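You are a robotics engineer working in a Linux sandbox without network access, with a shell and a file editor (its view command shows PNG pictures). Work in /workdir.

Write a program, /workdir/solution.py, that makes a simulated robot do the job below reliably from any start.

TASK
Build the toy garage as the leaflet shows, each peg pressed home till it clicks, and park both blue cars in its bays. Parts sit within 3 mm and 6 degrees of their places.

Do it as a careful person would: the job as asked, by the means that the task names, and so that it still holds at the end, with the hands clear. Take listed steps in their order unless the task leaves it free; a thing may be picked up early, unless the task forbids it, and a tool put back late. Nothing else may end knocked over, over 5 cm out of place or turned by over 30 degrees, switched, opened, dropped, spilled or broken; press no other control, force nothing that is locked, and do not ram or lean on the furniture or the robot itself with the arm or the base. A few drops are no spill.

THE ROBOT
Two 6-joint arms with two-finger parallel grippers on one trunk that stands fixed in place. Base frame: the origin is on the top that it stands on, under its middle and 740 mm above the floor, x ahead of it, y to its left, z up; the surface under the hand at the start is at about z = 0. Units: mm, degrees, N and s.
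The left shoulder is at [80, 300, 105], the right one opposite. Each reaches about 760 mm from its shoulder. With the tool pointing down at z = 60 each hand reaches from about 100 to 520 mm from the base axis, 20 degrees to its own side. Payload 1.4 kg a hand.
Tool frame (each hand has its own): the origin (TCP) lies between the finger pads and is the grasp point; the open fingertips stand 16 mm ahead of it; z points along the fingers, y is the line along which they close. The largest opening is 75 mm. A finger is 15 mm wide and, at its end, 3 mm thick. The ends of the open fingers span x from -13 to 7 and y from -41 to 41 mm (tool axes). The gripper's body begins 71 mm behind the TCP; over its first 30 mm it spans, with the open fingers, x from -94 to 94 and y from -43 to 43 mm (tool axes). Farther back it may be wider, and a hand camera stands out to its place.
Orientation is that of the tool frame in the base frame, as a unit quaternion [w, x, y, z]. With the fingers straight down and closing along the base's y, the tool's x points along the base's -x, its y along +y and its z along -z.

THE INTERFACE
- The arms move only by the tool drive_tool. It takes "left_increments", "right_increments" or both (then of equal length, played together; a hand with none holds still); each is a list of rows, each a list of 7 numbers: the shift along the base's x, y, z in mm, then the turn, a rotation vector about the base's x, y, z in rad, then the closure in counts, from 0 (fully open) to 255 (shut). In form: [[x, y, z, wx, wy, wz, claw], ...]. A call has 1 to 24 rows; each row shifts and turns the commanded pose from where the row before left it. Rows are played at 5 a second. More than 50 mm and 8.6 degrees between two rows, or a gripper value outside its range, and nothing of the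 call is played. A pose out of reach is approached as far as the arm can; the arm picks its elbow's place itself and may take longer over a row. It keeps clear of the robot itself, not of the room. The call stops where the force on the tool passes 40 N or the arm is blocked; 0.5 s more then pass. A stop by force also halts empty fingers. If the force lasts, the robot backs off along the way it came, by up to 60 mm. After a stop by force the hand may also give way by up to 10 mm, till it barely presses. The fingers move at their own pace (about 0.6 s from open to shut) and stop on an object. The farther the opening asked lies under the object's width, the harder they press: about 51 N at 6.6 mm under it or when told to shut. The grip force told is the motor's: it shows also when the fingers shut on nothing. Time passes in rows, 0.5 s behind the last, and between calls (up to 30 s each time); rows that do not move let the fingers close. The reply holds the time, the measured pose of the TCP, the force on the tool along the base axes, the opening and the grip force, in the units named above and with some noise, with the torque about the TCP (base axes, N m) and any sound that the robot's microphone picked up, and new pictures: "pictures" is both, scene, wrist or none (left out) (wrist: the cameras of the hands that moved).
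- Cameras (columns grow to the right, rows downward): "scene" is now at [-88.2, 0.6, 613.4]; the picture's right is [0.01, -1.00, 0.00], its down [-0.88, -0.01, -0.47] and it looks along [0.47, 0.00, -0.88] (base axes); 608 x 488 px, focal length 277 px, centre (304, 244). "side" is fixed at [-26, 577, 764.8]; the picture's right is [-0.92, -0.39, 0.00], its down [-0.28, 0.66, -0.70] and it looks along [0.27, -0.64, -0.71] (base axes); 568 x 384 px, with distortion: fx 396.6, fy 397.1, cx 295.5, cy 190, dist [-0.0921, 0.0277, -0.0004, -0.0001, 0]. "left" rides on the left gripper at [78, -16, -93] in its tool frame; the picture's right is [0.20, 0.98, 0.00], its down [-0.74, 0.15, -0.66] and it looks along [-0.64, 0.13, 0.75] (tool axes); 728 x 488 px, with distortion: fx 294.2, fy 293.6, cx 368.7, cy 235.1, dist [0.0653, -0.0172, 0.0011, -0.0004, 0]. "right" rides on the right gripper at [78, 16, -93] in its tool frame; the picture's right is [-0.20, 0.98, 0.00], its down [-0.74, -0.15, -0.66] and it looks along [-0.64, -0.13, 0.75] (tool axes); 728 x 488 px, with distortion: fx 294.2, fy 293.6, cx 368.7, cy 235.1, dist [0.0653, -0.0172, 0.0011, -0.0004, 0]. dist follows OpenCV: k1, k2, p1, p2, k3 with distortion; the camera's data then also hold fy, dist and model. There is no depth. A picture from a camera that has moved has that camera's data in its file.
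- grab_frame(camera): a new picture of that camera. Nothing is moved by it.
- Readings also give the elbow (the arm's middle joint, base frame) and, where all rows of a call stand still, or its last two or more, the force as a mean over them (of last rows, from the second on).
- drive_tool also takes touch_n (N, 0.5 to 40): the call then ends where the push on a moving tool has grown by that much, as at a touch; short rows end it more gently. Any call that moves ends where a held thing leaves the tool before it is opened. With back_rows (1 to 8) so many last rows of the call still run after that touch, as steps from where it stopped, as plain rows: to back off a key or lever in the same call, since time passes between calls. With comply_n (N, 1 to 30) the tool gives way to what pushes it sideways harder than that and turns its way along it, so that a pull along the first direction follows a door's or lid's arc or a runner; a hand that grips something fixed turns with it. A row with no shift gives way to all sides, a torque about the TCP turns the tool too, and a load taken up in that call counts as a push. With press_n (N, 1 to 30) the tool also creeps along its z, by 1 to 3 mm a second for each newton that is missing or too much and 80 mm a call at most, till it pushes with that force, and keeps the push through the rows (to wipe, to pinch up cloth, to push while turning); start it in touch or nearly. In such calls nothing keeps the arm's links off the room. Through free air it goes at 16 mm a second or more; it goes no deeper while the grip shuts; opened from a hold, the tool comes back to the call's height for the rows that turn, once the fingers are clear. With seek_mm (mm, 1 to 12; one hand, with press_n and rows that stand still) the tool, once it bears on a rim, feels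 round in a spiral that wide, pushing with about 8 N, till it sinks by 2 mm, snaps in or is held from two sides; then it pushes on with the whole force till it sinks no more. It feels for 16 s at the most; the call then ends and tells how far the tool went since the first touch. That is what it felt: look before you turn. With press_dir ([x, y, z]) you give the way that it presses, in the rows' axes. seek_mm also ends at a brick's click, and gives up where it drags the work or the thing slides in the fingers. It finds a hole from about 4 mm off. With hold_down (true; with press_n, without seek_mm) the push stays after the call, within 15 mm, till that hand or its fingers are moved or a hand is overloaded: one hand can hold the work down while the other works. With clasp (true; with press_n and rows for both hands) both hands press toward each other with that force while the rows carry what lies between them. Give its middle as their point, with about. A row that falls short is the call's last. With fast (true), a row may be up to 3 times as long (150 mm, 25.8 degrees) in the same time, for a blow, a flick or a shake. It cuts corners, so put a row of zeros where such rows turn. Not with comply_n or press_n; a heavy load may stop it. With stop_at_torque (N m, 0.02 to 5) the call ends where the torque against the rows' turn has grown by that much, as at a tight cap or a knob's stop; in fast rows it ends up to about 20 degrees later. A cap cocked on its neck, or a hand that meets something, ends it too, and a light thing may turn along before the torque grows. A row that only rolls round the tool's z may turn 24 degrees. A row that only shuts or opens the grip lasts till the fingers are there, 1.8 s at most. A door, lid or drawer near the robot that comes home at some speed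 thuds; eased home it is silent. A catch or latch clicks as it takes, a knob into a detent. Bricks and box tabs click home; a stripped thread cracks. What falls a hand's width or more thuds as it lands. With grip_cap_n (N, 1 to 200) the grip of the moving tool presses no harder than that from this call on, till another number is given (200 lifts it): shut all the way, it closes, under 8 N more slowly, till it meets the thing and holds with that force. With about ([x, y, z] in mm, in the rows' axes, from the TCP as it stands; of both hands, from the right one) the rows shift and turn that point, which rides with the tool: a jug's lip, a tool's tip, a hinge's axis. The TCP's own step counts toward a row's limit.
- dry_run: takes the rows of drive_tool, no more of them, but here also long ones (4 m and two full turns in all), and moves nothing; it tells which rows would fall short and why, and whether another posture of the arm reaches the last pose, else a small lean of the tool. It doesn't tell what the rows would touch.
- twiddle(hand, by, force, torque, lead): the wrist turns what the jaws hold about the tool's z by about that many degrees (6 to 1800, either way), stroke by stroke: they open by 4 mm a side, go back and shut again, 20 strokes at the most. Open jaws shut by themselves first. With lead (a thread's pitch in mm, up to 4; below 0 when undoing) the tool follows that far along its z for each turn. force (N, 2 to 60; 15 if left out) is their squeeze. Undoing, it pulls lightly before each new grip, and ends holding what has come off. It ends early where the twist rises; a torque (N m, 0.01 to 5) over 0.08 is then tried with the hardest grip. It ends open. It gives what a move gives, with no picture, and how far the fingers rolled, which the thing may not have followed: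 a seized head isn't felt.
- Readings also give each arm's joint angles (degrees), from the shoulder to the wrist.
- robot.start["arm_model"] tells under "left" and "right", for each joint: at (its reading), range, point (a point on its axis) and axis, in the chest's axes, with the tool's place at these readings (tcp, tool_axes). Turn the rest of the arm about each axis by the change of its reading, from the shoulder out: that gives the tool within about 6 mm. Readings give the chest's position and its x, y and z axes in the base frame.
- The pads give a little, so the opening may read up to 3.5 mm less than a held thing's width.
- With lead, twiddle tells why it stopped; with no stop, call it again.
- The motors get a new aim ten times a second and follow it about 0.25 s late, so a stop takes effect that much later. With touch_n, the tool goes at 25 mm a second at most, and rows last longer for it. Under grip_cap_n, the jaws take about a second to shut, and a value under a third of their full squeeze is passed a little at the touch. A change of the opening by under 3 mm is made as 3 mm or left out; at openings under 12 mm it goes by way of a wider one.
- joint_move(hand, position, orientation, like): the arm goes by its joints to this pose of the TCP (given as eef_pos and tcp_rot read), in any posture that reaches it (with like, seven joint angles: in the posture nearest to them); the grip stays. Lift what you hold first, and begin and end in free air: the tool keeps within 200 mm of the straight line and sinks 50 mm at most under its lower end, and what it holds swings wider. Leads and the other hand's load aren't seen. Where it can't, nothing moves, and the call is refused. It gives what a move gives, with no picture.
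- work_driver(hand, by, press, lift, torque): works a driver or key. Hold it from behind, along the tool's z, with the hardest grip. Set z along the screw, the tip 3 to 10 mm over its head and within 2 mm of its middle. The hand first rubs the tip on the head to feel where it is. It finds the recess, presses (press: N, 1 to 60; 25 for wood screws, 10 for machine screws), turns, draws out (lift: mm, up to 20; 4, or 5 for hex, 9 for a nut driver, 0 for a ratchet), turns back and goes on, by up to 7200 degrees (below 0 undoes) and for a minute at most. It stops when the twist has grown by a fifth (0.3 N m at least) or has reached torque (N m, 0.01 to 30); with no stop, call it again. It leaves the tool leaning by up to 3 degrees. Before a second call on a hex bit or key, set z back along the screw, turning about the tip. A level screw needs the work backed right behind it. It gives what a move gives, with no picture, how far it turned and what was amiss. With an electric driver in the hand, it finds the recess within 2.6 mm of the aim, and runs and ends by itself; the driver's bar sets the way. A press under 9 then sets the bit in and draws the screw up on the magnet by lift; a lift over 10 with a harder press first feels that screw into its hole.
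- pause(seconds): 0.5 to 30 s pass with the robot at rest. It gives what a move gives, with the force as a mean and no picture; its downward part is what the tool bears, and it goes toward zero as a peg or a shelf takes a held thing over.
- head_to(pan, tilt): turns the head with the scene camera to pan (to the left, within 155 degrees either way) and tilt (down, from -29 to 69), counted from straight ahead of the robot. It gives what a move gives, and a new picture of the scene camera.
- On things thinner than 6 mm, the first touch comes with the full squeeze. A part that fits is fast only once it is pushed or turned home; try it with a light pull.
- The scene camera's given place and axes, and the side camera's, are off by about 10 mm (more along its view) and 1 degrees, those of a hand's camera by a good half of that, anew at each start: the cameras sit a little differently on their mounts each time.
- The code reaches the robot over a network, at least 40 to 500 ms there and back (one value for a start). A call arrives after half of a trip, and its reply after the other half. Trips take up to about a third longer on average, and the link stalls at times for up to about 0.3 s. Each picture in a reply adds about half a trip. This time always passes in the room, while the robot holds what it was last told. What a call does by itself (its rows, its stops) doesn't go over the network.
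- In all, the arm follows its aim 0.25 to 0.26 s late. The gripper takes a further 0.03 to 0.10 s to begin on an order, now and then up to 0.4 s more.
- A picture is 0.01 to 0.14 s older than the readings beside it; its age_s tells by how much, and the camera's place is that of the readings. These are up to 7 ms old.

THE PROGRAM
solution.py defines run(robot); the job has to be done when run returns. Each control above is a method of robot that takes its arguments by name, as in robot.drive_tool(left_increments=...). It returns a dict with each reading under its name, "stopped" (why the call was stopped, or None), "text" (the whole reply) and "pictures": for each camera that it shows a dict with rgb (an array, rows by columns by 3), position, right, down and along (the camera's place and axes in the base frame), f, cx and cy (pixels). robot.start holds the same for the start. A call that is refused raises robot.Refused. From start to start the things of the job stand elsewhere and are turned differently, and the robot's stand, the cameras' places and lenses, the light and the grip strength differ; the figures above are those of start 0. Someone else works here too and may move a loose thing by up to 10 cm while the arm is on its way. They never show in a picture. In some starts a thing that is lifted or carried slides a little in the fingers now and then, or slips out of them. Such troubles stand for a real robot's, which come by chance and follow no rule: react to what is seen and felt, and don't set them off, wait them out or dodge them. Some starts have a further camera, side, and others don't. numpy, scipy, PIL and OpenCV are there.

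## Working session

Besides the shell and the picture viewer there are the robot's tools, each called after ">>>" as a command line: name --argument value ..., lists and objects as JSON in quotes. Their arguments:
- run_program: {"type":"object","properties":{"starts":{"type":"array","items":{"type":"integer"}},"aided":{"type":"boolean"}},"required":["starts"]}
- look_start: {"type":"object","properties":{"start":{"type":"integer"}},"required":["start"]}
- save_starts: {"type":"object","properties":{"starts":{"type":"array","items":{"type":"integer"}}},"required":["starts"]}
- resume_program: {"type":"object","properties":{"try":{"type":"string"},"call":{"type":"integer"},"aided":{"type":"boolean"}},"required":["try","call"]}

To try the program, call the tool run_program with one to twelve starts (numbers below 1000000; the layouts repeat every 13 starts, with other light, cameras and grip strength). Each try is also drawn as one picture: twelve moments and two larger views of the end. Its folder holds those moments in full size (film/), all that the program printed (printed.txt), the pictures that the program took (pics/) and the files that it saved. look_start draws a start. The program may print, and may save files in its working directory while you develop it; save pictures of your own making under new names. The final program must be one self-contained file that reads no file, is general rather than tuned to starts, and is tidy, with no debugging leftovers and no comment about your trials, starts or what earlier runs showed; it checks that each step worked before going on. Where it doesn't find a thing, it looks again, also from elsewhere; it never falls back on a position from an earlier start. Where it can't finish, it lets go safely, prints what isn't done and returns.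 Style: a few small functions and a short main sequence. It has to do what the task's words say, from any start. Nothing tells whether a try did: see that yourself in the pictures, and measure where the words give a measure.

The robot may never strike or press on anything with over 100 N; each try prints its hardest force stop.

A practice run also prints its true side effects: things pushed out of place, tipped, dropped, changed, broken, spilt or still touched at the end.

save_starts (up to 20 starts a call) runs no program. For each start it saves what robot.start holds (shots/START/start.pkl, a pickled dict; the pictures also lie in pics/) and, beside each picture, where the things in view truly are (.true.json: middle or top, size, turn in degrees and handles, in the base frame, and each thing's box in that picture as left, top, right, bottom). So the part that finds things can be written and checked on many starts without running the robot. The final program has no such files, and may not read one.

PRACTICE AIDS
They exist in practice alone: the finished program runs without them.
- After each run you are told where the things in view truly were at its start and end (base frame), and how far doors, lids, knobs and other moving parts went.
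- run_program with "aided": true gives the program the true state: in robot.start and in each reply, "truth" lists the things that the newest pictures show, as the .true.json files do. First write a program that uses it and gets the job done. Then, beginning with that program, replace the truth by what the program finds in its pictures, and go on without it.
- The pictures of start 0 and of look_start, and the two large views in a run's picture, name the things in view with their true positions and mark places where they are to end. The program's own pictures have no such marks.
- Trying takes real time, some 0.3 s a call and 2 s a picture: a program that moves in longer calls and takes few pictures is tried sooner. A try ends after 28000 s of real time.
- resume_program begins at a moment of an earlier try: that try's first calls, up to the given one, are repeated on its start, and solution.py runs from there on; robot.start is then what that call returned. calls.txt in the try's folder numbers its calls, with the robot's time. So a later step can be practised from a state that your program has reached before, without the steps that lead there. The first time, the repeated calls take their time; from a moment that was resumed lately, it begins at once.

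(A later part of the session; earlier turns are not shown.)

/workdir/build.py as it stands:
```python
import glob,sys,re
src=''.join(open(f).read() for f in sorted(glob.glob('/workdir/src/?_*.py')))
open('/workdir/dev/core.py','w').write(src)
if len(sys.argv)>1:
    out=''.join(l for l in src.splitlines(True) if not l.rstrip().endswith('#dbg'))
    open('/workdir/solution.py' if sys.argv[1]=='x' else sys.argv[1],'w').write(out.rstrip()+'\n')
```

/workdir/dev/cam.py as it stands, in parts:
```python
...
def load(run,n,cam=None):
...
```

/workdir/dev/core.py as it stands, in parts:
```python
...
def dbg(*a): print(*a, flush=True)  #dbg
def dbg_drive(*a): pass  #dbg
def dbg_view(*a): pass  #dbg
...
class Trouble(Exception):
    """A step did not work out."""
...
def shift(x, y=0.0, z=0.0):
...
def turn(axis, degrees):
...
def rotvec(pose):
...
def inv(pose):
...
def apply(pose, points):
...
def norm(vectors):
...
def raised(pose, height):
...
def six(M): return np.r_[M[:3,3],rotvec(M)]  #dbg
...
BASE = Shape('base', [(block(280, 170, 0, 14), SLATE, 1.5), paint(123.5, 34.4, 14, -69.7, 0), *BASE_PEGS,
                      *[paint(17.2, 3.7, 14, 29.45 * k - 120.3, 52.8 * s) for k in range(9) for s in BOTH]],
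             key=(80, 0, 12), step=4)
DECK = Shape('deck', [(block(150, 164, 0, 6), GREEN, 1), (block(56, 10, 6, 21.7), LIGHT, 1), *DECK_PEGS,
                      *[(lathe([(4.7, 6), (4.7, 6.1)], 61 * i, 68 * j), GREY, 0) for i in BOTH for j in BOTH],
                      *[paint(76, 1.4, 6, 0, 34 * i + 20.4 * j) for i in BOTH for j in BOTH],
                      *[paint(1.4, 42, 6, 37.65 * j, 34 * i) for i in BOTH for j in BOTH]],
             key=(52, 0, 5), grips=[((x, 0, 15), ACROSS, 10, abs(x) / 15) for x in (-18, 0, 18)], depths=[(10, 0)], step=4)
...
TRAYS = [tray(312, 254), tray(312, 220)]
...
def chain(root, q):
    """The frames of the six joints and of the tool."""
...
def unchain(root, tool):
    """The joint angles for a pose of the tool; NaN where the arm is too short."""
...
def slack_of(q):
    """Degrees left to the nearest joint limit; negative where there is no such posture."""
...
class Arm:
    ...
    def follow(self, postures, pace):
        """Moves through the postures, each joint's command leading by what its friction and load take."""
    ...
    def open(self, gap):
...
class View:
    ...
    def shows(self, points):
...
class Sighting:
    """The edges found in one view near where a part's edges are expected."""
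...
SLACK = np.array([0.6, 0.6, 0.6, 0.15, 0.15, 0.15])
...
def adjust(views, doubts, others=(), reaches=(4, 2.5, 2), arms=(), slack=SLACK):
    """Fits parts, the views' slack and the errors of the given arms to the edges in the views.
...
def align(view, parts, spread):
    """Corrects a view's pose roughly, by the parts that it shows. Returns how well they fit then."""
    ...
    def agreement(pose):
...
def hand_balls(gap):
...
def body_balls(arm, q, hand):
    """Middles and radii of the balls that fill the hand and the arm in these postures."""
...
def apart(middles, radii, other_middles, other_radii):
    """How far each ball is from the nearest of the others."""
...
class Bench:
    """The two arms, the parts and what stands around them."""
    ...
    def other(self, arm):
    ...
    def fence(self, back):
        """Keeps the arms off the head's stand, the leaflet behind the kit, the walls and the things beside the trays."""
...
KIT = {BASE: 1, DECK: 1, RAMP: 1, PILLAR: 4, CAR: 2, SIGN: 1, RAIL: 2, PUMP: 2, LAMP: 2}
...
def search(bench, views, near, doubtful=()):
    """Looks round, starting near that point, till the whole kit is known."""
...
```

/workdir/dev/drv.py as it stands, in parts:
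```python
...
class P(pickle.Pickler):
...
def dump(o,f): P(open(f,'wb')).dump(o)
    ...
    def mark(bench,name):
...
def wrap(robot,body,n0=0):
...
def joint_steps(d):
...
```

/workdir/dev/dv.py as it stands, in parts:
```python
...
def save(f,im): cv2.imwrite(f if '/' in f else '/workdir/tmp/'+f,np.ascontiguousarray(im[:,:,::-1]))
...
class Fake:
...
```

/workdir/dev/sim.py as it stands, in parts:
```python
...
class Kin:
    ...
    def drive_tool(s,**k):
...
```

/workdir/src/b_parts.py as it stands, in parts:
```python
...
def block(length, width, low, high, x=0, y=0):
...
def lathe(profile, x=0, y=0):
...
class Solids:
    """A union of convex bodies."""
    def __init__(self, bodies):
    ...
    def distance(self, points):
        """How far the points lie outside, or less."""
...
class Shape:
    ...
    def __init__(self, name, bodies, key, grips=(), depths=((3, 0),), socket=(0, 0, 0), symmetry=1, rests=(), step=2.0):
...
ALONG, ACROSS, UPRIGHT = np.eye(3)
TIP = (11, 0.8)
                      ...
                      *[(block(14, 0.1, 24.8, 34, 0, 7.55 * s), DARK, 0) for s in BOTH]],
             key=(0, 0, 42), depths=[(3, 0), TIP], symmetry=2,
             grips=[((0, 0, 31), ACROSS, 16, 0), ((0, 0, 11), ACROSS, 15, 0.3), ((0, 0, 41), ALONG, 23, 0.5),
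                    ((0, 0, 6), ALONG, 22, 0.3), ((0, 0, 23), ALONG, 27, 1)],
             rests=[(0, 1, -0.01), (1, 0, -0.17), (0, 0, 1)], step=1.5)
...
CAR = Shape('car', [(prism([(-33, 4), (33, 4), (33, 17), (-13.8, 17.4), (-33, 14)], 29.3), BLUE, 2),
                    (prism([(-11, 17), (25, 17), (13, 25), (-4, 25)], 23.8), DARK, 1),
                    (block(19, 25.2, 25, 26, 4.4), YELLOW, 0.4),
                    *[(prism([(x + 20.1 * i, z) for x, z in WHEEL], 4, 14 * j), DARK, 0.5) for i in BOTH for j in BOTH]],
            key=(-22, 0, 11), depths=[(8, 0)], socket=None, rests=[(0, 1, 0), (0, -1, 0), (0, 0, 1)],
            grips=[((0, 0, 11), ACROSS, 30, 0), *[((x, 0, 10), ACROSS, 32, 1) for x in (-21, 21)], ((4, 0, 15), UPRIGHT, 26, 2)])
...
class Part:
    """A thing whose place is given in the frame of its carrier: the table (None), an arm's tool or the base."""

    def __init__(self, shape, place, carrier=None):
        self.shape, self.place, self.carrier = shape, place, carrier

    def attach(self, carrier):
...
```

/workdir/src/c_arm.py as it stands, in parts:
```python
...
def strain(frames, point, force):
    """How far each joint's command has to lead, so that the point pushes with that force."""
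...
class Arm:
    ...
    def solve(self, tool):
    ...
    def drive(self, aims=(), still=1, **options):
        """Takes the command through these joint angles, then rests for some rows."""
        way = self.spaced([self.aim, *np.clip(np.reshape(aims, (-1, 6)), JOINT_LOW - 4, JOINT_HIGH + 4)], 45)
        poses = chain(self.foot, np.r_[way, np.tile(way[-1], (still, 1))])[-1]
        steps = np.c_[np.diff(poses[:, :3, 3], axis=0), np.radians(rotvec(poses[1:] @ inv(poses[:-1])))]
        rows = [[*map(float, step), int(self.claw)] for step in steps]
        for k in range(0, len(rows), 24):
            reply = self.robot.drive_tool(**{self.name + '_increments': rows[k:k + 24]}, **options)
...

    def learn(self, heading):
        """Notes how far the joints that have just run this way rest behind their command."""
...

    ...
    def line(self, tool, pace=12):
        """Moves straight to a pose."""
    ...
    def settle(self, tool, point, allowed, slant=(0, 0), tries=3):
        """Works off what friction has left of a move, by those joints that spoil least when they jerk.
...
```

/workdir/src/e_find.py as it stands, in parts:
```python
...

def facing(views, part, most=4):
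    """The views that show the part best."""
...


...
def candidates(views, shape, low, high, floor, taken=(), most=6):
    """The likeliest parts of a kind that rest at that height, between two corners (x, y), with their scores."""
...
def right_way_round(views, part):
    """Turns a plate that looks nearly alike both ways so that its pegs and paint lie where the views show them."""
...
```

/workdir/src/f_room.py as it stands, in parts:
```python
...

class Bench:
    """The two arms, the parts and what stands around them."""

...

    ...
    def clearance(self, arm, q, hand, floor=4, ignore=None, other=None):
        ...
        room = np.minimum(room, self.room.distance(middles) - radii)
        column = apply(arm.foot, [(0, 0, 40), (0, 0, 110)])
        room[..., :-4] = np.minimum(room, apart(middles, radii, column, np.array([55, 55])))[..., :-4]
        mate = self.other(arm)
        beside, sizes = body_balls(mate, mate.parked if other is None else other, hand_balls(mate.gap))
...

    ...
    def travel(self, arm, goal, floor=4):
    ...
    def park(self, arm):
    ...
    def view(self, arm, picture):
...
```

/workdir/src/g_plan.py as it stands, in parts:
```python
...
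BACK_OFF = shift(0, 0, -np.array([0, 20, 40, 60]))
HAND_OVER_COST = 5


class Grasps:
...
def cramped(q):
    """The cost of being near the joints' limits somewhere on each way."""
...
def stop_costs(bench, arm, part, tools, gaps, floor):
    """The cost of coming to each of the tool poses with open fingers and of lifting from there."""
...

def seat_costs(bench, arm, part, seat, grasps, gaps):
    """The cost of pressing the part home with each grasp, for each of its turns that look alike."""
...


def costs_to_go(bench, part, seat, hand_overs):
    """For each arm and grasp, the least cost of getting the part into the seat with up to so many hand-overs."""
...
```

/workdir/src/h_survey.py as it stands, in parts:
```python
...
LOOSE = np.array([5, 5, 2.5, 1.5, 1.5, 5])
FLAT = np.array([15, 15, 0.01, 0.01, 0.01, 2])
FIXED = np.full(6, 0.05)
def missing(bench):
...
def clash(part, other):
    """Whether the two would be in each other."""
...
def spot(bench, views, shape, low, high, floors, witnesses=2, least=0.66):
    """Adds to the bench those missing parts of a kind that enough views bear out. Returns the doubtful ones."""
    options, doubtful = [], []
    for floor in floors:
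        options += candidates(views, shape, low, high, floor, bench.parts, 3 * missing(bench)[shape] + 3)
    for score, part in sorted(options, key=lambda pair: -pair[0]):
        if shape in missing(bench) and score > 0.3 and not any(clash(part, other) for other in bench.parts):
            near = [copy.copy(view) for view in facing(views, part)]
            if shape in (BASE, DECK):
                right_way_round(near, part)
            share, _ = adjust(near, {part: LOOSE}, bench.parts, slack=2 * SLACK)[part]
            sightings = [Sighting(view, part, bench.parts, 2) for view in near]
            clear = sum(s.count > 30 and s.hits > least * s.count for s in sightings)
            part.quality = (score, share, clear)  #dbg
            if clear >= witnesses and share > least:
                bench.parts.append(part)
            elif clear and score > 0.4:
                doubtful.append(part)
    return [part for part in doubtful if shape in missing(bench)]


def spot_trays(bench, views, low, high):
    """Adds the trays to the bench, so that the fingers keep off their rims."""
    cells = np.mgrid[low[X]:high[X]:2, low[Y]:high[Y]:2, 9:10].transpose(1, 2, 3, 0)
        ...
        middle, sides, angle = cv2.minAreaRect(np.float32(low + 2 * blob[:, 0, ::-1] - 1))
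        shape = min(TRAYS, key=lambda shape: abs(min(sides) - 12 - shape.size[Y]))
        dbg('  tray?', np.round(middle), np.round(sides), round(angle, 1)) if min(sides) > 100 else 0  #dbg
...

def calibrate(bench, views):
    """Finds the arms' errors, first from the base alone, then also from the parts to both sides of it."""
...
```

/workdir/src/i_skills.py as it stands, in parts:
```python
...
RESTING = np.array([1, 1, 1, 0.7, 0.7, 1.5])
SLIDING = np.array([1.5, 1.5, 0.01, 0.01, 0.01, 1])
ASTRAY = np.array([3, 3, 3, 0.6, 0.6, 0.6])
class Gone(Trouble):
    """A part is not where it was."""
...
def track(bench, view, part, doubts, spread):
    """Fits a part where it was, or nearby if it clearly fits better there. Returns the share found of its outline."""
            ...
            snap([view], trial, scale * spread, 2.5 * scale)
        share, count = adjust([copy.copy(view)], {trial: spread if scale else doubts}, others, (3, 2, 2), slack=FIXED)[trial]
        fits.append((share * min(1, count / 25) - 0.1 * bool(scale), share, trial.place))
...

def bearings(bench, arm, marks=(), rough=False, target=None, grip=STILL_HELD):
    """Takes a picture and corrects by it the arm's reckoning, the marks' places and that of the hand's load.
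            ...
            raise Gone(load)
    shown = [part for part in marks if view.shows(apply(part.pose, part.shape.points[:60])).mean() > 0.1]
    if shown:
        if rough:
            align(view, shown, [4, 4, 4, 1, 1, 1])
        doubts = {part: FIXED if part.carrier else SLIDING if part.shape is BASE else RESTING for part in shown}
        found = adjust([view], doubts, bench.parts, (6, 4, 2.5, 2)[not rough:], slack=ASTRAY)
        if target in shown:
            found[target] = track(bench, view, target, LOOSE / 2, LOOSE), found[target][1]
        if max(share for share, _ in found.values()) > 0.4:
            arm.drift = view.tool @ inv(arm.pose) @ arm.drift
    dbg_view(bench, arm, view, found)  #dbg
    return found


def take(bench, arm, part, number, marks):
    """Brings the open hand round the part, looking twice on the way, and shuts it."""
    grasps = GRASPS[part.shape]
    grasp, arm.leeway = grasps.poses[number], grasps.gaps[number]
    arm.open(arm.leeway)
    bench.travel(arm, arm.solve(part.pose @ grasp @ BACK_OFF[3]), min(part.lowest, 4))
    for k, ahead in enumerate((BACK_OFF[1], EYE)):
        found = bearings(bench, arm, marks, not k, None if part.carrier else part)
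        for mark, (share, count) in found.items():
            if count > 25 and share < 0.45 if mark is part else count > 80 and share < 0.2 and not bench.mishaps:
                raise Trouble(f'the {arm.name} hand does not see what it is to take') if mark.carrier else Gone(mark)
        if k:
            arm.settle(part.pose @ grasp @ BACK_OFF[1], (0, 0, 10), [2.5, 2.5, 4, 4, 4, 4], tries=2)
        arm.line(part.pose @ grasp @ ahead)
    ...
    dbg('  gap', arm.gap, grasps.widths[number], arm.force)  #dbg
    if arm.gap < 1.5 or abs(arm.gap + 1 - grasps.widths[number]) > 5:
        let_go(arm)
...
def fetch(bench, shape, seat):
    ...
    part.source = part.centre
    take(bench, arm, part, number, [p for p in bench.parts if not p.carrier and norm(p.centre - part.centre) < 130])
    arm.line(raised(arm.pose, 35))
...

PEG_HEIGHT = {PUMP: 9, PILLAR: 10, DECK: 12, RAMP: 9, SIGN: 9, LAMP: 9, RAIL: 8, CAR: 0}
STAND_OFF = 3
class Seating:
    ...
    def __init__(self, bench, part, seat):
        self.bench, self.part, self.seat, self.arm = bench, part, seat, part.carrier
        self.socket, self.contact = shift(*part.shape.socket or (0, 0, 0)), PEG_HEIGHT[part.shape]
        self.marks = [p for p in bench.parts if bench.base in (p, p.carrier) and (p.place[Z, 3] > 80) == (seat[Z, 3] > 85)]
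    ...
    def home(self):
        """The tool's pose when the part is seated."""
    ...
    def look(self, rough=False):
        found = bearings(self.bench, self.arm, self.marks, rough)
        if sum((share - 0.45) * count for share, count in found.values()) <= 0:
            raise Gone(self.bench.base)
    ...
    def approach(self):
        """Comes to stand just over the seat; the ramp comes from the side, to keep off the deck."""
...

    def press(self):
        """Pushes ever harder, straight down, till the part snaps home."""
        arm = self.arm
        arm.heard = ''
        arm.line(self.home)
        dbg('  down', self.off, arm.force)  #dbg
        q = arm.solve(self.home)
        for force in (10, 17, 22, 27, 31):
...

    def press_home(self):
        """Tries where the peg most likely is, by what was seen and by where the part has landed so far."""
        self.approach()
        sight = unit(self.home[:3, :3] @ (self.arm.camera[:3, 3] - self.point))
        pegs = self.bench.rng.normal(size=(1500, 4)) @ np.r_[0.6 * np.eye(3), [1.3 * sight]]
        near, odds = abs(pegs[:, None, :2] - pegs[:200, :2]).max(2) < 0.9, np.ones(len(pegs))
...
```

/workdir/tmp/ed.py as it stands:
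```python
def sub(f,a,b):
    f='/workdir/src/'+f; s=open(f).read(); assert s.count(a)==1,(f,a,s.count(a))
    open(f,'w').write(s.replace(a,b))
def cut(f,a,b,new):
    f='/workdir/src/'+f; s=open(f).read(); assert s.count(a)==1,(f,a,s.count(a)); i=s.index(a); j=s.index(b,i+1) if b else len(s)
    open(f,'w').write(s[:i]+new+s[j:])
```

View /workdir/tmp/a.png

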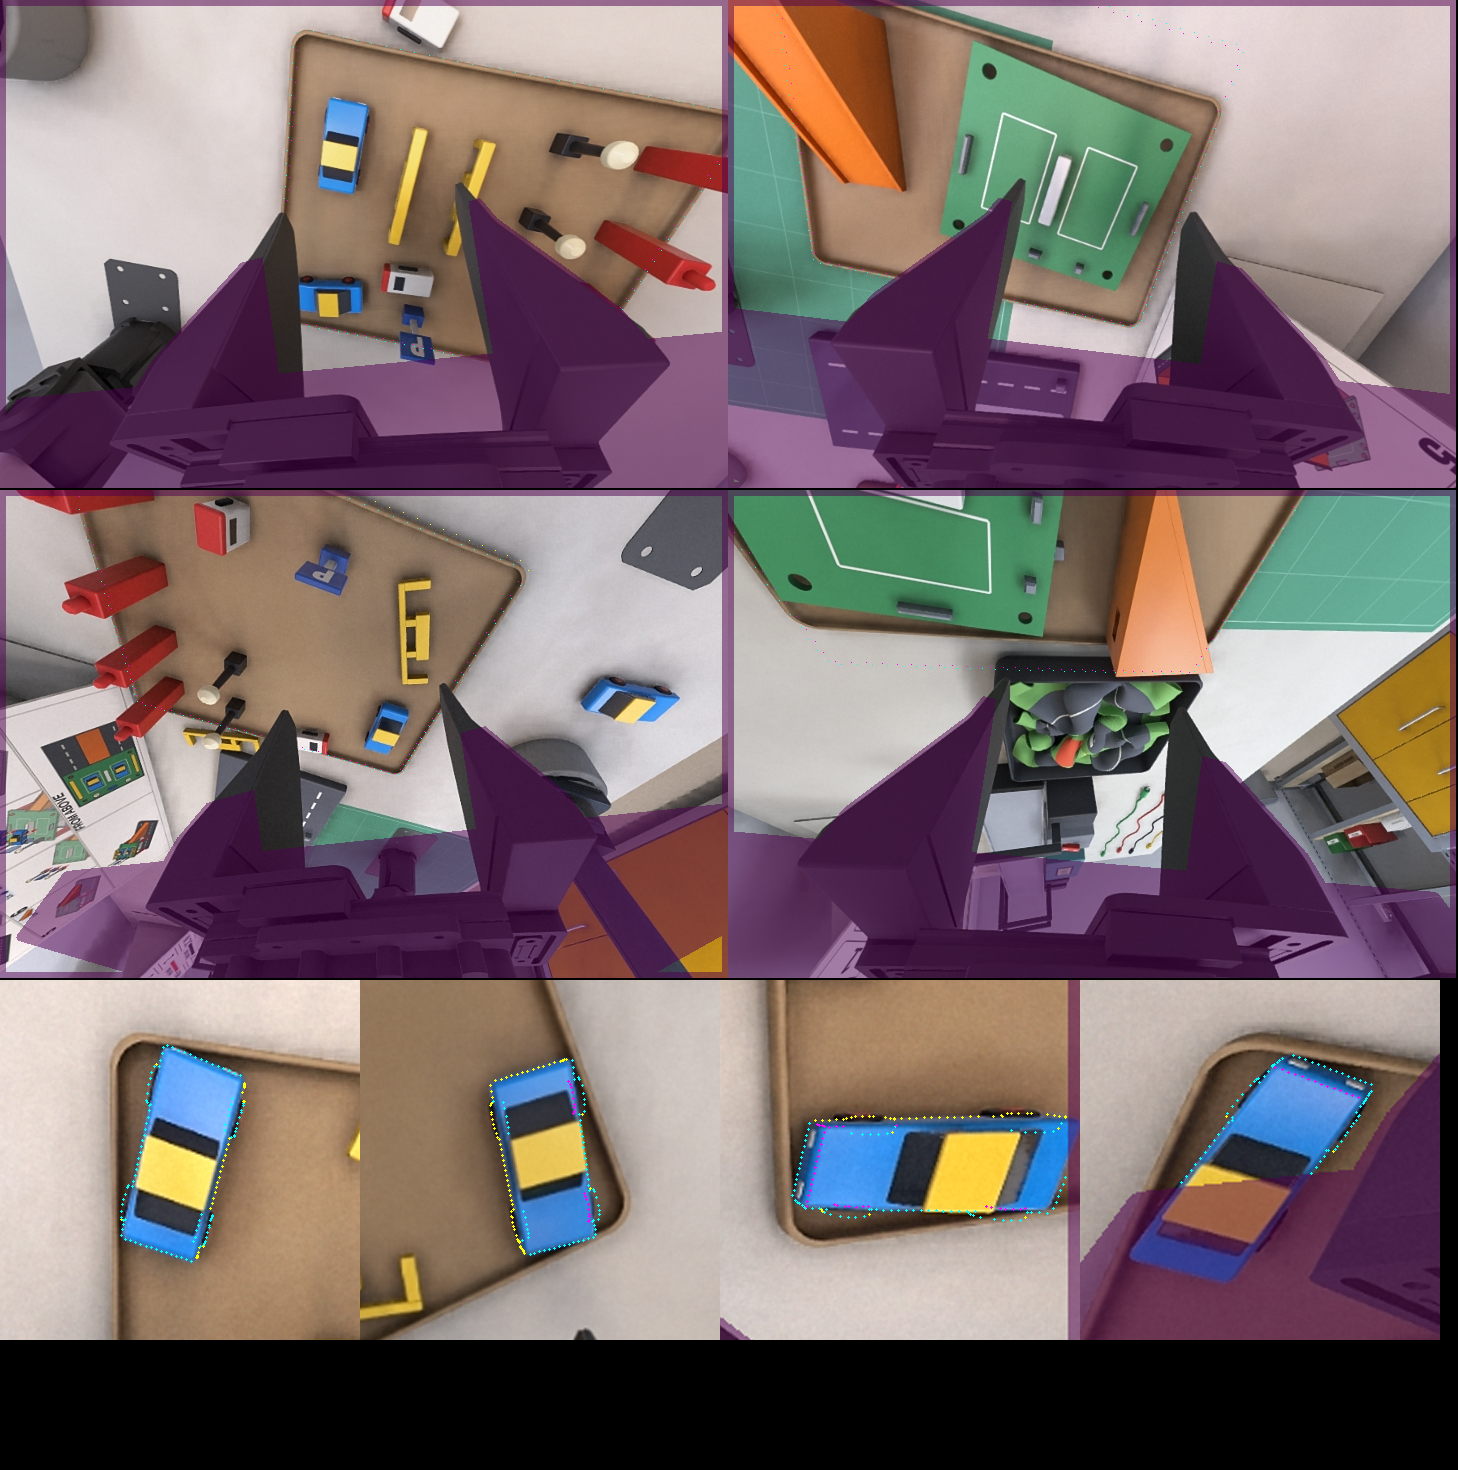

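```bash
cd /workdir; python - <<'E'
import sys; sys.path.insert(0,'tmp')
from ed import *
cut('h_survey.py',"        shape = min(TRAYS, key=","def calibrate(",'''        frame, options = shift(*middle) @ turn(Z, angle + 90 * (sides[0] < sides[1])), []
        for shape in TRAYS:
            spare = np.sort(sides)[::-1] - 12 - shape.size[:2]
            for corner in np.array(block(*spare, 0, 0)[::2]) if abs(spare - 20).max() < 45 else ():
                part = Part(shape, frame @ shift(*corner))
                options.append((adjust(copies(views), {part: FLAT}, bench.parts, (6, 3, 2), slack=FIXED)[part][0], part))
        if options:
            bench.parts.append(max(options, key=lambda pair: pair[0])[1])
            dbg('  tray', six(bench.parts[-1].place), np.round([o[0] for o in options], 2))  #dbg


''')
cut('h_survey.py',"    options, doubtful = [], []\n","def spot_trays(",'''    options, doubtful = [], []
    for floor in floors:
        for score, part in candidates(views, shape, low, high, floor, bench.parts, 3 * missing(bench)[shape] + 3):
            if score > 0.3:
                near = copies(facing(views, part))
                if shape in (BASE, DECK):
                    right_way_round(near, part)
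                share, _ = adjust(near, {part: LOOSE}, bench.parts, slack=2 * SLACK)[part]
                sightings = [Sighting(view, part, bench.parts, 2) for view in near]
                options.append((score, share, sum(s.count > 30 and s.hits > least * s.count for s in sightings), part))
                part.quality = options[-1][:3]  #dbg
    for score, share, clear, part in sorted(options, key=lambda option: -option[0] - option[1]):
        if shape in missing(bench) and not any(clash(part, other) for other in bench.parts + doubtful):
            if clear >= witnesses and share > least:
                bench.parts.append(part)
            elif clear and score > 0.4:
                doubtful.append(part)
    return doubtful if shape in missing(bench) else []


''')
sub('e_find.py',"def facing(",'''def copies(views):
    return [copy.copy(view) for view in views]


def facing(''')
sub('i_skills.py',"adjust([copy.copy(view)], {trial","adjust(copies([view]), {trial")
E
python build.py; cd dev
(python u10.py 0 1 2 3 4 5 > ../tmp/f1.txt 2>&1 & python u10.py 6 7 8 9 11 12 > ../tmp/f2.txt 2>&1; wait); cat ../tmp/f1.txt ../tmp/f2.txt | grep -v "  tray \[" | sed 's/array//g'
```

```text
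0 18 bas3 dec3 ram3 pil3 pil2 pil2 pil2 car2 car1 sig2 rai1 rai1 pum2 pum2 lam1 lam1 | missing {} doubt [] 20
   trays (true frame) [([ 349.02,  299.84, -179.86]), ([ 351.45, -300.92,  179.79])]
1 18 bas3 dec2 ram2 pil2 pil1 pil1 pil1 car3 car2 sig2 rai2 rai1 pum1 pum5 lam1 lam1 | missing {} doubt [] 22
   trays (true frame) [([ 351.6 ,  270.33, -179.63]), ([ 350.88, -328.88, -179.98])]
2 18 bas2 dec2 ram4 pil1 pil2 pil2 pil2 car2 car1 sig1 rai1 rai2 pum1 pum4 lam1 lam1 | missing {} doubt [] 22
   trays (true frame) [([ 351.56, -316.42,   -0.03]), ([350.27, 283.12, 179.96])]
3 18 bas2 dec3 ram3 pil1 pil1 pil1 pil2 car2 car1 sig1 rai1 rai1 pum1 pum1 lam1 lam0 | missing {} doubt [] 24
   trays (true frame) [([ 351.43, -302.46, -179.97]), ([328.29, 297.37, 179.53])]
4 18 bas2 dec3 ram2 pil2 pil2 pil3 pil2 car1 car1 sig2 rai1 rai3 pum2 pum1 lam1 lam1 | missing {} doubt [] 24
   trays (true frame) [([ 351.75, -295.22,    0.1 ]), ([329.36, 293.24, 179.64])]
5 18 bas2 dec3 ram2 pil2 pil1 pil2 pil2 car2 car1 sig1 rai1 rai1 pum2 pum1 lam1 lam1 | missing {} doubt [] 23
   trays (true frame) [([ 351.64, -310.73,  179.95]), ([336.52, 270.38, 179.33])]
6 18 bas2 dec2 ram3 pil1 pil2 pil2 pil2 car4 car1 sig1 rai1 rai2 pum1 pum1 lam1 lam1 | missing {} doubt [] 23
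   trays (true frame) [([ 301.55, -325.75,  179.93]), ([290.38, 270.9 , 178.13])]
7 18 bas3 dec3 ram3 pil2 pil2 pil1 pil1 car3 car1 sig1 rai1 rai1 pum1 pum2 lam1 lam1 | missing {} doubt [] 24
   trays (true frame) [([ 351.69, -280.25,  179.92]), ([333.56, 287.59,   7.28])]
8 16 bas1 dec2 ram3 pil1 pil2 car2 car1 sig2 rai1 rai3 pum2 pum1 lam1 lam1 | missing {'pillar': 2} doubt [('pillar', 7), ('pillar', 8)] 20
   trays (true frame) [([ 351.96, -344.58,  179.98]), ([350.24, 252.54,   0.18])]
9 17 bas4 dec4 ram4 pil2 pil2 pil1 pil2 car2 car1 sig2 rai1 rai3 pum1 pum2 lam1 | missing {'lamp': 1} doubt [] 19
   trays (true frame) [([ 350.26, -318.21, -179.95]), ([322.27, 264.17, 176.53])]
11 15 bas2 dec3 pil2 pil2 pil2 pil1 car2 car1 sig1 rai1 pum2 pum1 lam1 | missing {'ramp': 1, 'railing': 1, 'lamp': 1} doubt [('ramp', 21), ('lamp', 322)] 20
   trays (true frame) [([350.82, 301.72, 179.95]), ([ 350.22, -296.83,  179.96])]
12 18 bas4 dec4 ram4 pil2 pil2 pil3 pil2 car4 car2 sig2 rai1 rai2 pum3 pum2 lam1 lam1 | missing {} doubt [] 21
   trays (true frame) [([350.49, 285.77, 179.93]), ([ 351.81, -312.92,  179.83])]
```

```bash
cd /workdir/dev; cat > t_h.py <<'E'
from drv import *
d='../runs/018_start0'
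b=Bench(Fake(pickle.load(open(f'{d}/log.pkl','rb'))[0][2])); a=b.arms[1]
for n,name,aims,q0,q,r in joint_steps(d):
    if n in (270,271,274,277):
        for qq in (aims[0],aims[1]):
            m,rad=body_balls(a,qq,hand_balls(10)); col=apart(m,rad,apply(a.foot,[(0,0,40),(0,0,110)]),np.array([55,55]))[:-4]
            up=apart(m[:-9],rad[:-9],m[-4:],rad[-4:])
            print(n,qq,'col',col.min().round(),col.argmin(),len(m),'upper arm',up.min().round(),up.argmin(),m[up.argmin()], [v for k,v in r.items() if 'reach' in k and 'allow' not in k])
E
python t_h.py; python - <<'E'
import pickle
r=pickle.load(open('/workdir/runs/018_start0/log.pkl','rb'))[271][2]
print(r['text'][:2500])
E
```

```text
270 [ 71.67 -40.76 150.7   13.86 -21.49  16.09] col 80.0 93 109 upper arm 88.0 99 [  90.95 -206.58  277.82] []
270 [ 71.86 -39.85 151.41  17.75 -21.    16.34] col 66.0 93 109 upper arm 86.0 99 [  91.36 -204.28  273.47] []
271 [ 72.23 -38.05 152.82  25.53 -20.03  16.82] col 35.0 93 109 upper arm 81.0 99 [  92.01 -200.11  264.71] ["row 1 (row 1: the arm would meet the robot's body; short by 6.0 mm and 1.0 degrees)"]
271 [ 72.24 -37.37 153.91  29.21 -19.25  16.82] col 17.0 93 109 upper arm 78.0 99 [  92.25 -199.29  259.02] ["row 1 (row 1: the arm would meet the robot's body; short by 6.0 mm and 1.0 degrees)"]
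274 [ 71.39 -39.91 148.8   41.12 -18.04  16.03] col -3.0 93 109 upper arm 52.0 93 [  86.47 -234.29   94.07] ["row 1 (row 1: the arm would meet the robot's body; short by 4.0 mm and 0.0 degrees)"]
274 [ 71.58 -48.55 151.29  45.01 -17.09  16.17] col -22.0 93 109 upper arm 39.0 93 [  78.5  -252.57   92.2 ] ["row 1 (row 1: the arm would meet the robot's body; short by 4.0 mm and 0.0 degrees)"]
277 [ 70.91 -39.39 139.36  49.86 -18.29  15.66] col 2.0 93 109 upper arm 38.0 93 [  88.91 -232.36  134.91] ["row 1 (row 1: the arm would meet the robot's body; short by 4.0 mm and 0.0 degrees)"]
277 [ 70.76 -39.99 141.64  49.56 -16.87  15.55] col -7.0 93 109 upper arm 35.0 93 [  85.43 -237.89  126.5 ] ["row 1 (row 1: the arm would meet the robot's body; short by 4.0 mm and 0.0 degrees)"]
clock: 510.8
left_eef_pos: [220.3, 489.7, 317.8]
left_tcp_rot: [0.448, -0.371, 0.786, 0.211]
left_ft_force: [0.3, -0.7, 0.6]
left_wrist_torque: [-0.01, 0.02, 0.02]
left_gripper_width: 23.4
left_grip_force: 0.0
left_joint angles: [-49.1, -35.4, 0.0, 100.4, 55.6, 91.3, 0.7]
left_elbow: [-26.9, 199.9, 319.9]
right_eef_pos: [187.2, -61.2, 106.2]
right_tcp_rot: [0.432, -0.335, 0.815, 0.192]
right_ft_force: [-1.1, 1.7, 11.5]
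right_wrist_torque: [0.14, -0.12, -0.04]
right_gripper_width: 9.3
right_grip_force: 51.3
right_joint angles: [72.5, -39.2, 0.0, 149.9, 15.8, 111.6, 16.9]
right_elbow: [15.8, -440.0, 310.1]
right hand out of reach, approached as far as the arm can: row 1 (row 1: the arm would meet the robot's body; short by 6.0 mm and 1.0 degrees)
right joints allow a turn about the tool's z of: [110.0, -130.0]
chest position: [-0.0, 0.0, 104.9]
chest axes: [[1.0, 0.0, 0.0001], [0.0, 1.0, 0.0], [-0.0001, 0.0, 1.0]]
head pan, tilt: [0.5, 61.7]
```

```bash
cd /workdir; cat > solution.py <<'E'
import sys; sys.path.insert(0,'/workdir/dev')
from drv import *
def body(robot):
    bench=Bench(robot); bench.middle=0; bench.fence(440); rng=np.random.default_rng(int(abs(robot.start['left_eef_pos'][0]*10))); out=[]
    for a in bench.arms: a.follow([a.parked],36)
    for k in range(700):
        a=bench.arms[k%2]
        while 1:
            kind=rng.random()
            c=a.foot[:3,3] if kind<.6 else np.zeros(3)
            ang=rng.uniform(-150,150); r=rng.uniform(40,200)
            T=shift(*(c+[r*np.cos(np.radians(ang)),r*np.sin(np.radians(ang)),rng.uniform(10,130)]))@turn(Z,rng.uniform(0,360))@turn(Y,180+rng.uniform(0,60))@turn(Z,rng.uniform(0,360))
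            q=unchain(a.foot,T)
            if slack_of(q)>0: break
        mid=q.copy(); mid[1:4]=[10,85,50]; first=a.aim.copy(); first[1:4]=mid[1:4]
        way=np.r_[np.linspace(a.aim,first,3)[:-1],np.linspace(first,mid,7)[:-1],np.linspace(mid,q,17)]
        poses=chain(a.foot,way)[-1]
        steps=np.c_[np.diff(poses[:,:3,3],axis=0),np.radians(rotvec(poses[1:]@inv(poses[:-1])))]
        try: r=robot.r.dry_run(**{a.name+'_increments':[[*map(float,s),0] for s in steps]}); out.append((a.name,way,r['text']))
        except robot.Refused as e: print(e)
    pickle.dump((out,[a.q for a in bench.arms]),open('dry.pkl','wb'))
def run(robot): wrap(robot,body)
E
```

```text
(no output)
```

>>> run_program --starts '[0]'

```text
start 0: the program ran to its end; ended at 52 s after 702 calls; force stops 0; side effects: none; picture: runs/019_start0/film.png
truly, at the start (base frame, mm): garage base middle [253.0, -2.0, 12.0], turned 46.0 degrees; parking deck middle [399.0, 291.0, 25.0], turned -90.0 degrees; mini coupe middle [240.0, -250.0, 17.0], turned -90.0 degrees; mini coupe middle [242.0, -386.0, 17.0], turned -132.0 degrees; fuel pump middle [361.0, -336.0, 12.0], turned -78.0 degrees; fuel pump middle [400.0, -392.0, 27.0], turned -90.0 degrees; pillar middle [465.0, -218.0, 45.0], turned -90.0 degrees; pillar middle [465.0, -276.0, 45.0], turned -90.0 degrees; pillar middle [465.0, -334.0, 45.0], turned -90.0 degrees; pillar middle [465.0, -392.0, 45.0], turned -90.0 degrees; garage ramp middle [254.0, 289.0, 45.0], turned -90.0 degrees; lamp post middle [400.0, -218.0, 38.0], turned -90.0 degrees; lamp post middle [400.0, -276.0, 38.0], turned -90.0 degrees; parking sign middle [330.0, -392.0, 36.0], turned -90.0 degrees; railing middle [328.0, -234.0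, 9.0], turned 103.0 degrees; railing middle [294.0, -270.0, 16.0], turned -90.0 degrees
truly, at the end (base frame, mm): garage base middle [253.0, -2.0, 12.0], turned 46.0 degrees; parking deck middle [399.0, 291.0, 25.0], turned -90.0 degrees; mini coupe middle [240.0, -250.0, 17.0], turned -90.0 degrees; mini coupe middle [242.0, -386.0, 17.0], turned -132.0 degrees; fuel pump middle [361.0, -336.0, 12.0], turned -78.0 degrees; fuel pump middle [400.0, -392.0, 27.0], turned -90.0 degrees; pillar middle [465.0, -218.0, 45.0], turned -90.0 degrees; pillar middle [465.0, -276.0, 45.0], turned -90.0 degrees; pillar middle [465.0, -334.0, 45.0], turned -90.0 degrees; pillar middle [465.0, -392.0, 45.0], turned -90.0 degrees; garage ramp middle [254.0, 289.0, 45.0], turned -90.0 degrees; lamp post middle [400.0, -218.0, 38.0], turned -90.0 degrees; lamp post middle [400.0, -276.0, 38.0], turned -90.0 degrees; parking sign middle [330.0, -392.0, 36.0], turned -90.0 degrees; railing middle [328.0, -234.0, 9.0], turned 103.0 degrees; railing middle [294.0, -270.0, 16.0], turned -90.0 degrees
```

```bash
cd /workdir/dev; python - <<'E'
import pickle,re,collections
out,qs=pickle.load(open('../runs/019_start0/dry.pkl','rb'))
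print(len(out)); 
for o in out[:3]: print(o[2][:500]); print('--')
c=collections.Counter(w for o in out for w in set(re.findall(r"row \d+: ([^;]*);",o[2])))
print(c)
E
```

```text
700
every row is in reach
--
right hand would fall short: row 23, 24 (row 23: the arm would meet the robot's body; short by 14.0 mm and 1.0 degrees; no clear posture reaches the last pose from here)
--
left hand would fall short: row 20, 21, 22, 23, 24 (row 20: the arm would meet the robot's body; short by 34.0 mm and 5.0 degrees; no clear posture reaches the last pose from here)
--
Counter({'the arm would meet the other arm': 249, "the arm would meet the robot's body": 213})
```

```bash
cd /workdir/dev; cat > t_i.py <<'E'
from drv import *
out,qs=pickle.load(open('../runs/019_start0/dry.pkl','rb'))
b=Bench(Fake(pickle.load(open('../shots/0/start.pkl','rb')))); b.middle=0; b.fence(440)
stand=Solids([lathe([(60, -50), (60, 70)]), block(170, 64, -50, 700, -53)])
rows=[]
for name,way,text in out:
    a=b.arms[name=='right']; m=re.search(r"\(row (\d+): ([^;]*);",text); k=int(m[1]) if m else 25
    mid,rad=body_balls(a,way[1:k+1],hand_balls(75)); o=b.other(a); om,orad=body_balls(o,qs[name=='left'],hand_balls(75))
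    col=apart(mid,rad,apply(a.foot,[(0,0,40),(0,0,110)]),np.array([55,55]))[:,:-4]
    st=stand.distance(mid)-rad; ot=apart(mid,rad,om,orad); up=np.array([apart(x[:-9],rad[:-9],x[-4:],rad[-4:]).min() for x in mid])
    for i in range(len(mid)):
        bad=0 if i+1<k else 1 if 'body' in m[2] else 2
        rows.append([bad,col[i].min(),st[i].min(),ot[i].min(),up[i],col[i].argmin(),st[i].argmin(),*(mid[i,col[i].argmin()]-a.foot[:3,3]),*mid[i,st[i].argmin()]])
R=np.array(rows); np.save('../tmp/dry.npy',R)
pc=lambda x:np.percentile(x,[0,1,5,25,50,75,95,99,100]).round() if len(x) else None
ok=R[R[:,0]==0]
for j,nm in ((1,'col'),(2,'stand'),(3,'other'),(4,'upper')): print('ok',nm,pc(ok[:,j]))
B=R[R[:,0]==1]; c=B[:,1]<B[:,2]
print('body: col',c.sum(),pc(B[c,1]),'stand',(~c).sum(),pc(B[~c,2]))
O=R[R[:,0]==2]; print('other: other',pc(O[:,3]),'col',pc(O[:,1]),'stand',pc(O[:,2]),'upper',pc(O[:,4]))
print(B[c][np.argsort(-B[c,1])[:12]].round()); print(B[~c][np.argsort(-B[~c,2])[:8]].round()); print(O[np.argsort(-O[:,1])[:12]].round())
E
python t_i.py
```

```text
ok col [-28.  15.  49. 145. 153. 153. 154. 158. 168.]
ok stand [-50. -23.   0.  92. 183. 225. 236. 239. 262.]
ok other [ -6.  32.  77. 249. 384. 436. 454. 460. 486.]
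ok upper [-27.  18.  54. 140. 178. 186. 186. 186. 192.]
body: col 173 [-35. -35. -26.  -3.   4.  11.  38.  46.  50.] stand 40 [-74. -74. -73. -49. -41. -17.  25.  38.  42.]
other: other [-25. -18. -13.  -6.   1.  15.  41.  61.  77.] col [153. 153. 153. 153. 153. 153. 153. 153. 156.] stand [-74. -74. -73. -68. -63. -43.  -9.  11.  27.] upper [175. 180. 186. 186. 186. 186. 186. 186. 190.]
[[   1.   50.  235.  456.   73.   32.  105.   26.  110.   53.   47.  333.  173.]
 [   1.   47.  240.  462.   84.    0.  105.   -5.   97.    6.   63.  335.  173.]
 [   1.   45.  153.  334.   82.   73.  100.   48. -106.   94.   45. -240.  356.]
 [   1.   43.  187.  373.   78.   31.  100.  -35.   98.   80.   70.  274.  365.]
 [   1.   43.  148.  328.   56.   66.  100.   12. -108.  113.   44. -235.  354.]
 [   1.   42.  118.  325.   66.   78.  100.  -18. -113.  103.  144. -205.  324.]
 [   1.   41.  251.  474.   66.    0.  105.    5.   95.   21.   52.  349.  169.]
 [   1.   40.   90.  281.   47.   98.  100.  -26.  123.  146.   85.  177.  325.]
 [   1.   39.  223.  432.    5.   92.  105.  -33.   88.  176.   42.  322.  174.]
 [   1.   36.  102.  296.   75.   66.  100.  -29.   93.   81.   99.  189.  330.]
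 [   1.   36.  205.  388.   62.   16.  100.  -39.  -84.   49.   61. -292.  368.]
 [   1.   36.   57.  273.   66.   66.   31.   11.  101.  100.   80. -100.   82.]]
[[   1.   48.   42.  247.   76.   70.   97.  -16. -117.   92.   79.  118.  219.]
 [   1.   60.   31.  287.   74.   81.   35.   44. -122.   63.   66.   65.   32.]
 [   1.   43.   24.  270.   75.   70.   92.   83.   78.  102.   60.  -77.  123.]
 [   1.   35.   16.  208.   74.   42.   97.   48.  -77.   24.   98.   36.  130.]
 [   1.  158.  -10.   38.  179.  100.   52.    4.  118.  350.   33.   41.   62.]
 [   1.  103.  -13.  141.   67.   93.   70.   47. -170.  140.   63.   -9.   72.]
 [   1.  157.  -13.  100.  177.  100.   93.   24.  115.  351.   -3.   40.  167.]
 [   1.   80.  -13.  106.   67.   92.   73.   10.  149.  155.   36.    6.  140.]]
[[  2. 156.   2.  14. 190. 100. 103.   5. 103. 356.  72. -42. 399.]
 [  2. 154. -20.  30. 187. 100.  92.   2. -76. 363. -21. -33. 228.]
 [  2. 153. -63. -16. 186. 100.  99. -11.  65. 365.   9.  11. 403.]
 [  2. 153. -73.  21. 186. 100.  99. -21. -62. 365. -41.   1. 403.]
 [  2. 153. -37.   3. 186. 100.  99.  -5. -66. 365.  37. -14. 403.]
 [  2. 153. -67.  -4. 186. 100.  99. -15.  64. 365. -11.   7. 403.]
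 [  2. 153.  -4.   5. 186. 100.  99.   2. -66. 365.  70. -15. 403.]
 [  2. 153. -38.  -1. 186. 100.  99.  -5. -66. 365.  36. -14. 403.]
 [  2. 153. -69.  10. 186. 100.  99. -23. -62. 365. -51.   5. 403.]
 [  2. 153. -73.  -2. 186. 100.  99. -21.  62. 365. -40.  -1. 403.]
 [  2. 153. -63.  58. 186. 100.  86. -30.  58. 365. -93.  -1. 374.]
 [  2. 153. -71. -11. 186. 100.  99. -18. -63. 365. -27.  -3. 403.]]
```

```bash
cd /workdir
python - <<'E'
import sys; sys.path.insert(0,'tmp')
from ed import *
cut('c_arm.py',"        poses = chain(self.foot, np.r_[way, np.tile(way[-1]","    def learn(",'''        way = np.r_[way, np.tile(way[-1], (still, 1))]
        poses = chain(self.foot, way)[-1]
        steps = np.c_[np.diff(poses[:, :3, 3], axis=0), np.radians(rotvec(poses[1:] @ inv(poses[:-1])))]
        for k in range(0, len(steps), 24):
            rows = {self.name + '_increments': [[*map(float, step), int(self.claw)] for step in steps[k:k + 24]]}
            if np.ptp(way[k:k + 25], axis=0).max() > 3 and 'fall short' in self.robot.dry_run(**rows)['text']:
                raise Trouble(f'the {self.name} arm cannot go that way')
            reply = self.robot.drive_tool(**rows, **options)
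            self.take(reply)
            self.heard += reply.get('heard', '')
            dbg_drive(self, rows, options, reply)  #dbg
            self.aim = self.q if reply['stopped'] else way[:k + 25][-1]
            if reply['stopped']:
                raise Trouble(f'the {self.name} arm was stopped: {reply["stopped"]}')

''')
sub('f_room.py','''        column = apply(arm.foot, [(0, 0, 40), (0, 0, 110)])
        room[..., :-4] = np.minimum(room, apart(middles, radii, column, np.array([55, 55])))[..., :-4]
''','''        room[..., :-4] = np.minimum(room[..., :-4], off_column(arm, middles, radii))
''')
sub('f_room.py','''class Bench:''','''def off_column(arm, middles, radii):
    """How far an arm's balls beyond the upper arm are from its own foot."""
    return apart(middles, radii, apply(arm.foot, [(0, 0, 40), (0, 0, 110)]), np.array([65, 65]))[..., :-4]


class Bench:''')
cut('g_plan.py',"def seat_costs(","def costs_to_go(",'''def press_costs(arm, q, point):
    """The cost of pushing down on the point from each posture: the more the arm gives, the higher."""
    frames = arm.frames(q)
    pressing = q + strain(frames, point, -25 * UPRIGHT)
    give = norm(arm.frames(pressing)[-1][..., :3, 3] - frames[-1][..., :3, 3])
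    room = off_column(arm, *body_balls(arm, pressing, hand_balls(20))).min(-1)
    costs = (give / 55) ** 2 + (np.maximum(give - 85, 0) / 10) ** 2 + (np.maximum(35 - room, 0) / 12) ** 2
    return cramped(pressing[:, None] * 0.95) + np.nan_to_num(costs)


def seat_costs(bench, arm, part, seat, grasps, gaps):
    """The cost of bringing the part home with each grasp, for each of its turns that look alike."""
    poses = seat @ part.shape.turns[:, None]
    tools = (poses @ grasps).reshape(-1, 4, 4)
    costs, q = stop_costs(bench, arm, part, tools, np.tile(gaps, len(poses)), 4)
    if part.shape not in (CAR, DECK):
        socket = apply(seat, part.shape.socket)
        costs += press_costs(arm, q, socket) + (norm(apply(tools, (0, 0, 6))[:, :2] - socket[:2]) / 12) ** 2
    return costs.reshape(len(poses), -1)


def choose_thumb(bench, point):
    """The arm and the tool's pose for pressing on a point with the shut fingertips."""
    azimuth, slant, roll = bench.rng.uniform(0, [360, 40, 360], (1200, 3)).T
    tools = shift(*point) @ turn(Z, azimuth) @ turn(Y, 180 + slant) @ turn(Z, roll) @ shift(*-FINGERTIP)
    costs = []
    for arm in bench.arms:
        stop, q = stop_costs(bench, arm, None, raised(tools, 8), np.zeros(len(tools)), 4)
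        costs.append(stop + press_costs(arm, q, point) + np.nan_to_num(abs(q - arm.lagging).sum(1)) / 200)
    if not np.isfinite(np.min(costs)):
        raise Trouble('no way to press on the deck')
    arm, number = np.unravel_index(np.argmin(costs), np.shape(costs))
    dbg('thumb', point, bench.arms[arm].name, tools[number][:3, 2], np.min(costs))  #dbg
    return bench.arms[arm], tools[number]


''')
sub('g_plan.py',"HAND_OVER_COST = 5\n","HAND_OVER_COST = 5\nFINGERTIP = np.array([1, 0, 16])\n")
sub('b_parts.py',"key=(-22, 0, 11), depths=[(8, 0)], socket=None, rests","key=(-22, 0, 11), depths=[(8, 0), (14, 1)], rests")
sub('b_parts.py',"key=(0, 0, 42), depths=[(3, 0), TIP], symmetry=2,","key=(0, 0, 42), depths=[(3, 0), TIP, (16, 2.5)], symmetry=2,")
sub('b_parts.py',"((0, 0, 23), ALONG, 27, 1)],","((0, 0, 23), ALONG, 27, 1), ((0, 0, 22.5), UPRIGHT, 45, 1)],")
sub('b_parts.py',"    def __init__(self, shape, place, carrier=None):\n        self.shape, self.place, self.carrier = shape, place, carrier\n","    def __init__(self, shape, place):\n        self.shape, self.place, self.carrier, self.source = shape, place, None, place[:3, 3]\n")

sub('i_skills.py',"abs(arm.gap + 1 - grasps.widths[number]) > 5","abs(arm.gap + 0.9 - grasps.widths[number]) > 2.5")
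cut('i_skills.py',"    shown = [part for part in marks if","def take(",'''    shown = [part for part in marks if view.shows(apply(part.pose, part.shape.points[:60])).mean() > 0.1]
    if shown:
        doubts = {part: FIXED if part.carrier else SLIDING if part.shape in (BASE, *TRAYS) else RESTING for part in shown}
        places, fits = [part.place for part in shown], []
        for spread in ([0, 0, 0, 0, 0, 0], [4, 4, 4, 1, 1, 1], [9, 9, 9, 1.5, 1.5, 1.5])[rough:]:
            for part, place in zip(shown, places):
                part.place = place
            view.place()
            if any(spread):
                align(view, [part for part in shown if part.shape not in TRAYS] or shown, spread)
            found = adjust([view], doubts, bench.parts, (6, 4, 2.5, 2)[not rough:], slack=ASTRAY)
            fits.append((agreement(found), found, view.slack, [part.place for part in shown]))
            if min(share + (count < 30 or part.shape in TRAYS) for part, (share, count) in found.items()) > 0.6:
                break
        _, found, slack, places = max(fits, key=lambda fit: fit[0])
        view.place(slack)
        for part, place in zip(shown, places):
            part.place = place
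        if target in shown:
            found[target] = track(bench, view, target, LOOSE / 2, LOOSE), found[target][1]
        if agreement(found) > 0:
            arm.drift = view.tool @ inv(arm.pose) @ arm.drift
    dbg_view(bench, arm, view, found)  #dbg
    return found


''')
sub('i_skills.py',"def bearings(",'''def agreement(found):
    """Above zero if the outlines were mostly found."""
    return sum((share - 0.45) * count for part, (share, count) in found.items() if part.shape not in TRAYS)


def bearings(''')
sub('i_skills.py',"        if sum((share - 0.45) * count for share, count in found.values()) <= 0:","        if agreement(found) <= 0:")
sub('i_skills.py',"count > 80 and share < 0.2 and not bench.mishaps:","count > 80 and share < 0.2 and mark.shape in KIT and not bench.mishaps:")
sub('i_skills.py',"[p for p in bench.parts if not p.carrier and norm(p.centre - part.centre) < 130]","[p for p in bench.parts if not p.carrier and norm(p.centre - part.centre) < max(130, p.shape.radius + 30)]")
sub('i_skills.py',"shift(*part.shape.socket or (0, 0, 0))","shift(*part.shape.socket)")
cut('i_skills.py',"    def press(self):","    def press_home(",'''    def press(self):
        """Pushes the part home; the deck, with its four pegs, is only lowered."""
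        self.arm.line(self.home)
        dbg('  down', self.off, self.arm.force)  #dbg
        return self.part.shape is DECK or push(self.arm, self.home, self.point)

''')
sub('i_skills.py',"        self.approach()\n        sight =","        self.approach()\n        self.arm.heard = ''\n        sight =")
sub('i_skills.py',"PEG_HEIGHT = {",'''def push(arm, tool, point):
    """Pushes ever harder, straight down, from that pose of the tool. Tells whether something has snapped home."""
    q = arm.solve(tool)
    try:
        for force in (10, 17, 22, 27, 31):
            if 'snap' not in arm.heard:
                arm.drive([q + arm.sag + strain(arm.frames(q), apply(tool, point), -force * UPRIGHT)], 2)
                dbg('  press', force, apply(arm.pose, point) - apply(tool, point), arm.force)  #dbg
    except Trouble as stop:
        print(stop)
    arm.drive([q + arm.sag])
    return 'snap' in arm.heard


def thumb(bench, spot):
    """Presses with shut fingertips on a spot given in the base's frame. Tells whether something has snapped home."""
    base = bench.base
    arm, tool = choose_thumb(bench, apply(base.pose, spot))
    tool = inv(base.pose) @ tool
    bench.park(bench.other(arm))
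    arm.open(0)
    bench.travel(arm, arm.solve(raised(base.pose @ tool, 30)))
    if agreement(bearings(bench, arm, [part for part in bench.parts if part.carrier is base and part.shape is DECK], True)) <= 0:
        raise Gone(base)
    arm.line(raised(base.pose @ tool, 6))
    arm.settle(raised(base.pose @ tool, 5), FINGERTIP, [1.5, 1.5, 2.5, 5, 5, 5], tries=2)
    arm.line(base.pose @ tool)
    arm.heard = ''
    snapped = push(arm, base.pose @ tool, FINGERTIP)
    arm.line(raised(arm.pose, 30))
    return snapped


PEG_HEIGHT = {''')
E
python build.py; grep -n "" runs/018_start9/calls.txt | sed -n 243,247p | cut -c1-150; ls runs/018_start9 | grep -E "s02[34]"
```

```text
243:243 491.6 s drive_tool
244:244 493.0 s drive_tool
245:245 494.3 s drive_tool
246:246 495.5 s drive_tool
247:247 496.7 s drive_tool
s0235.pkl
s0237.pkl
s0239.pkl
```

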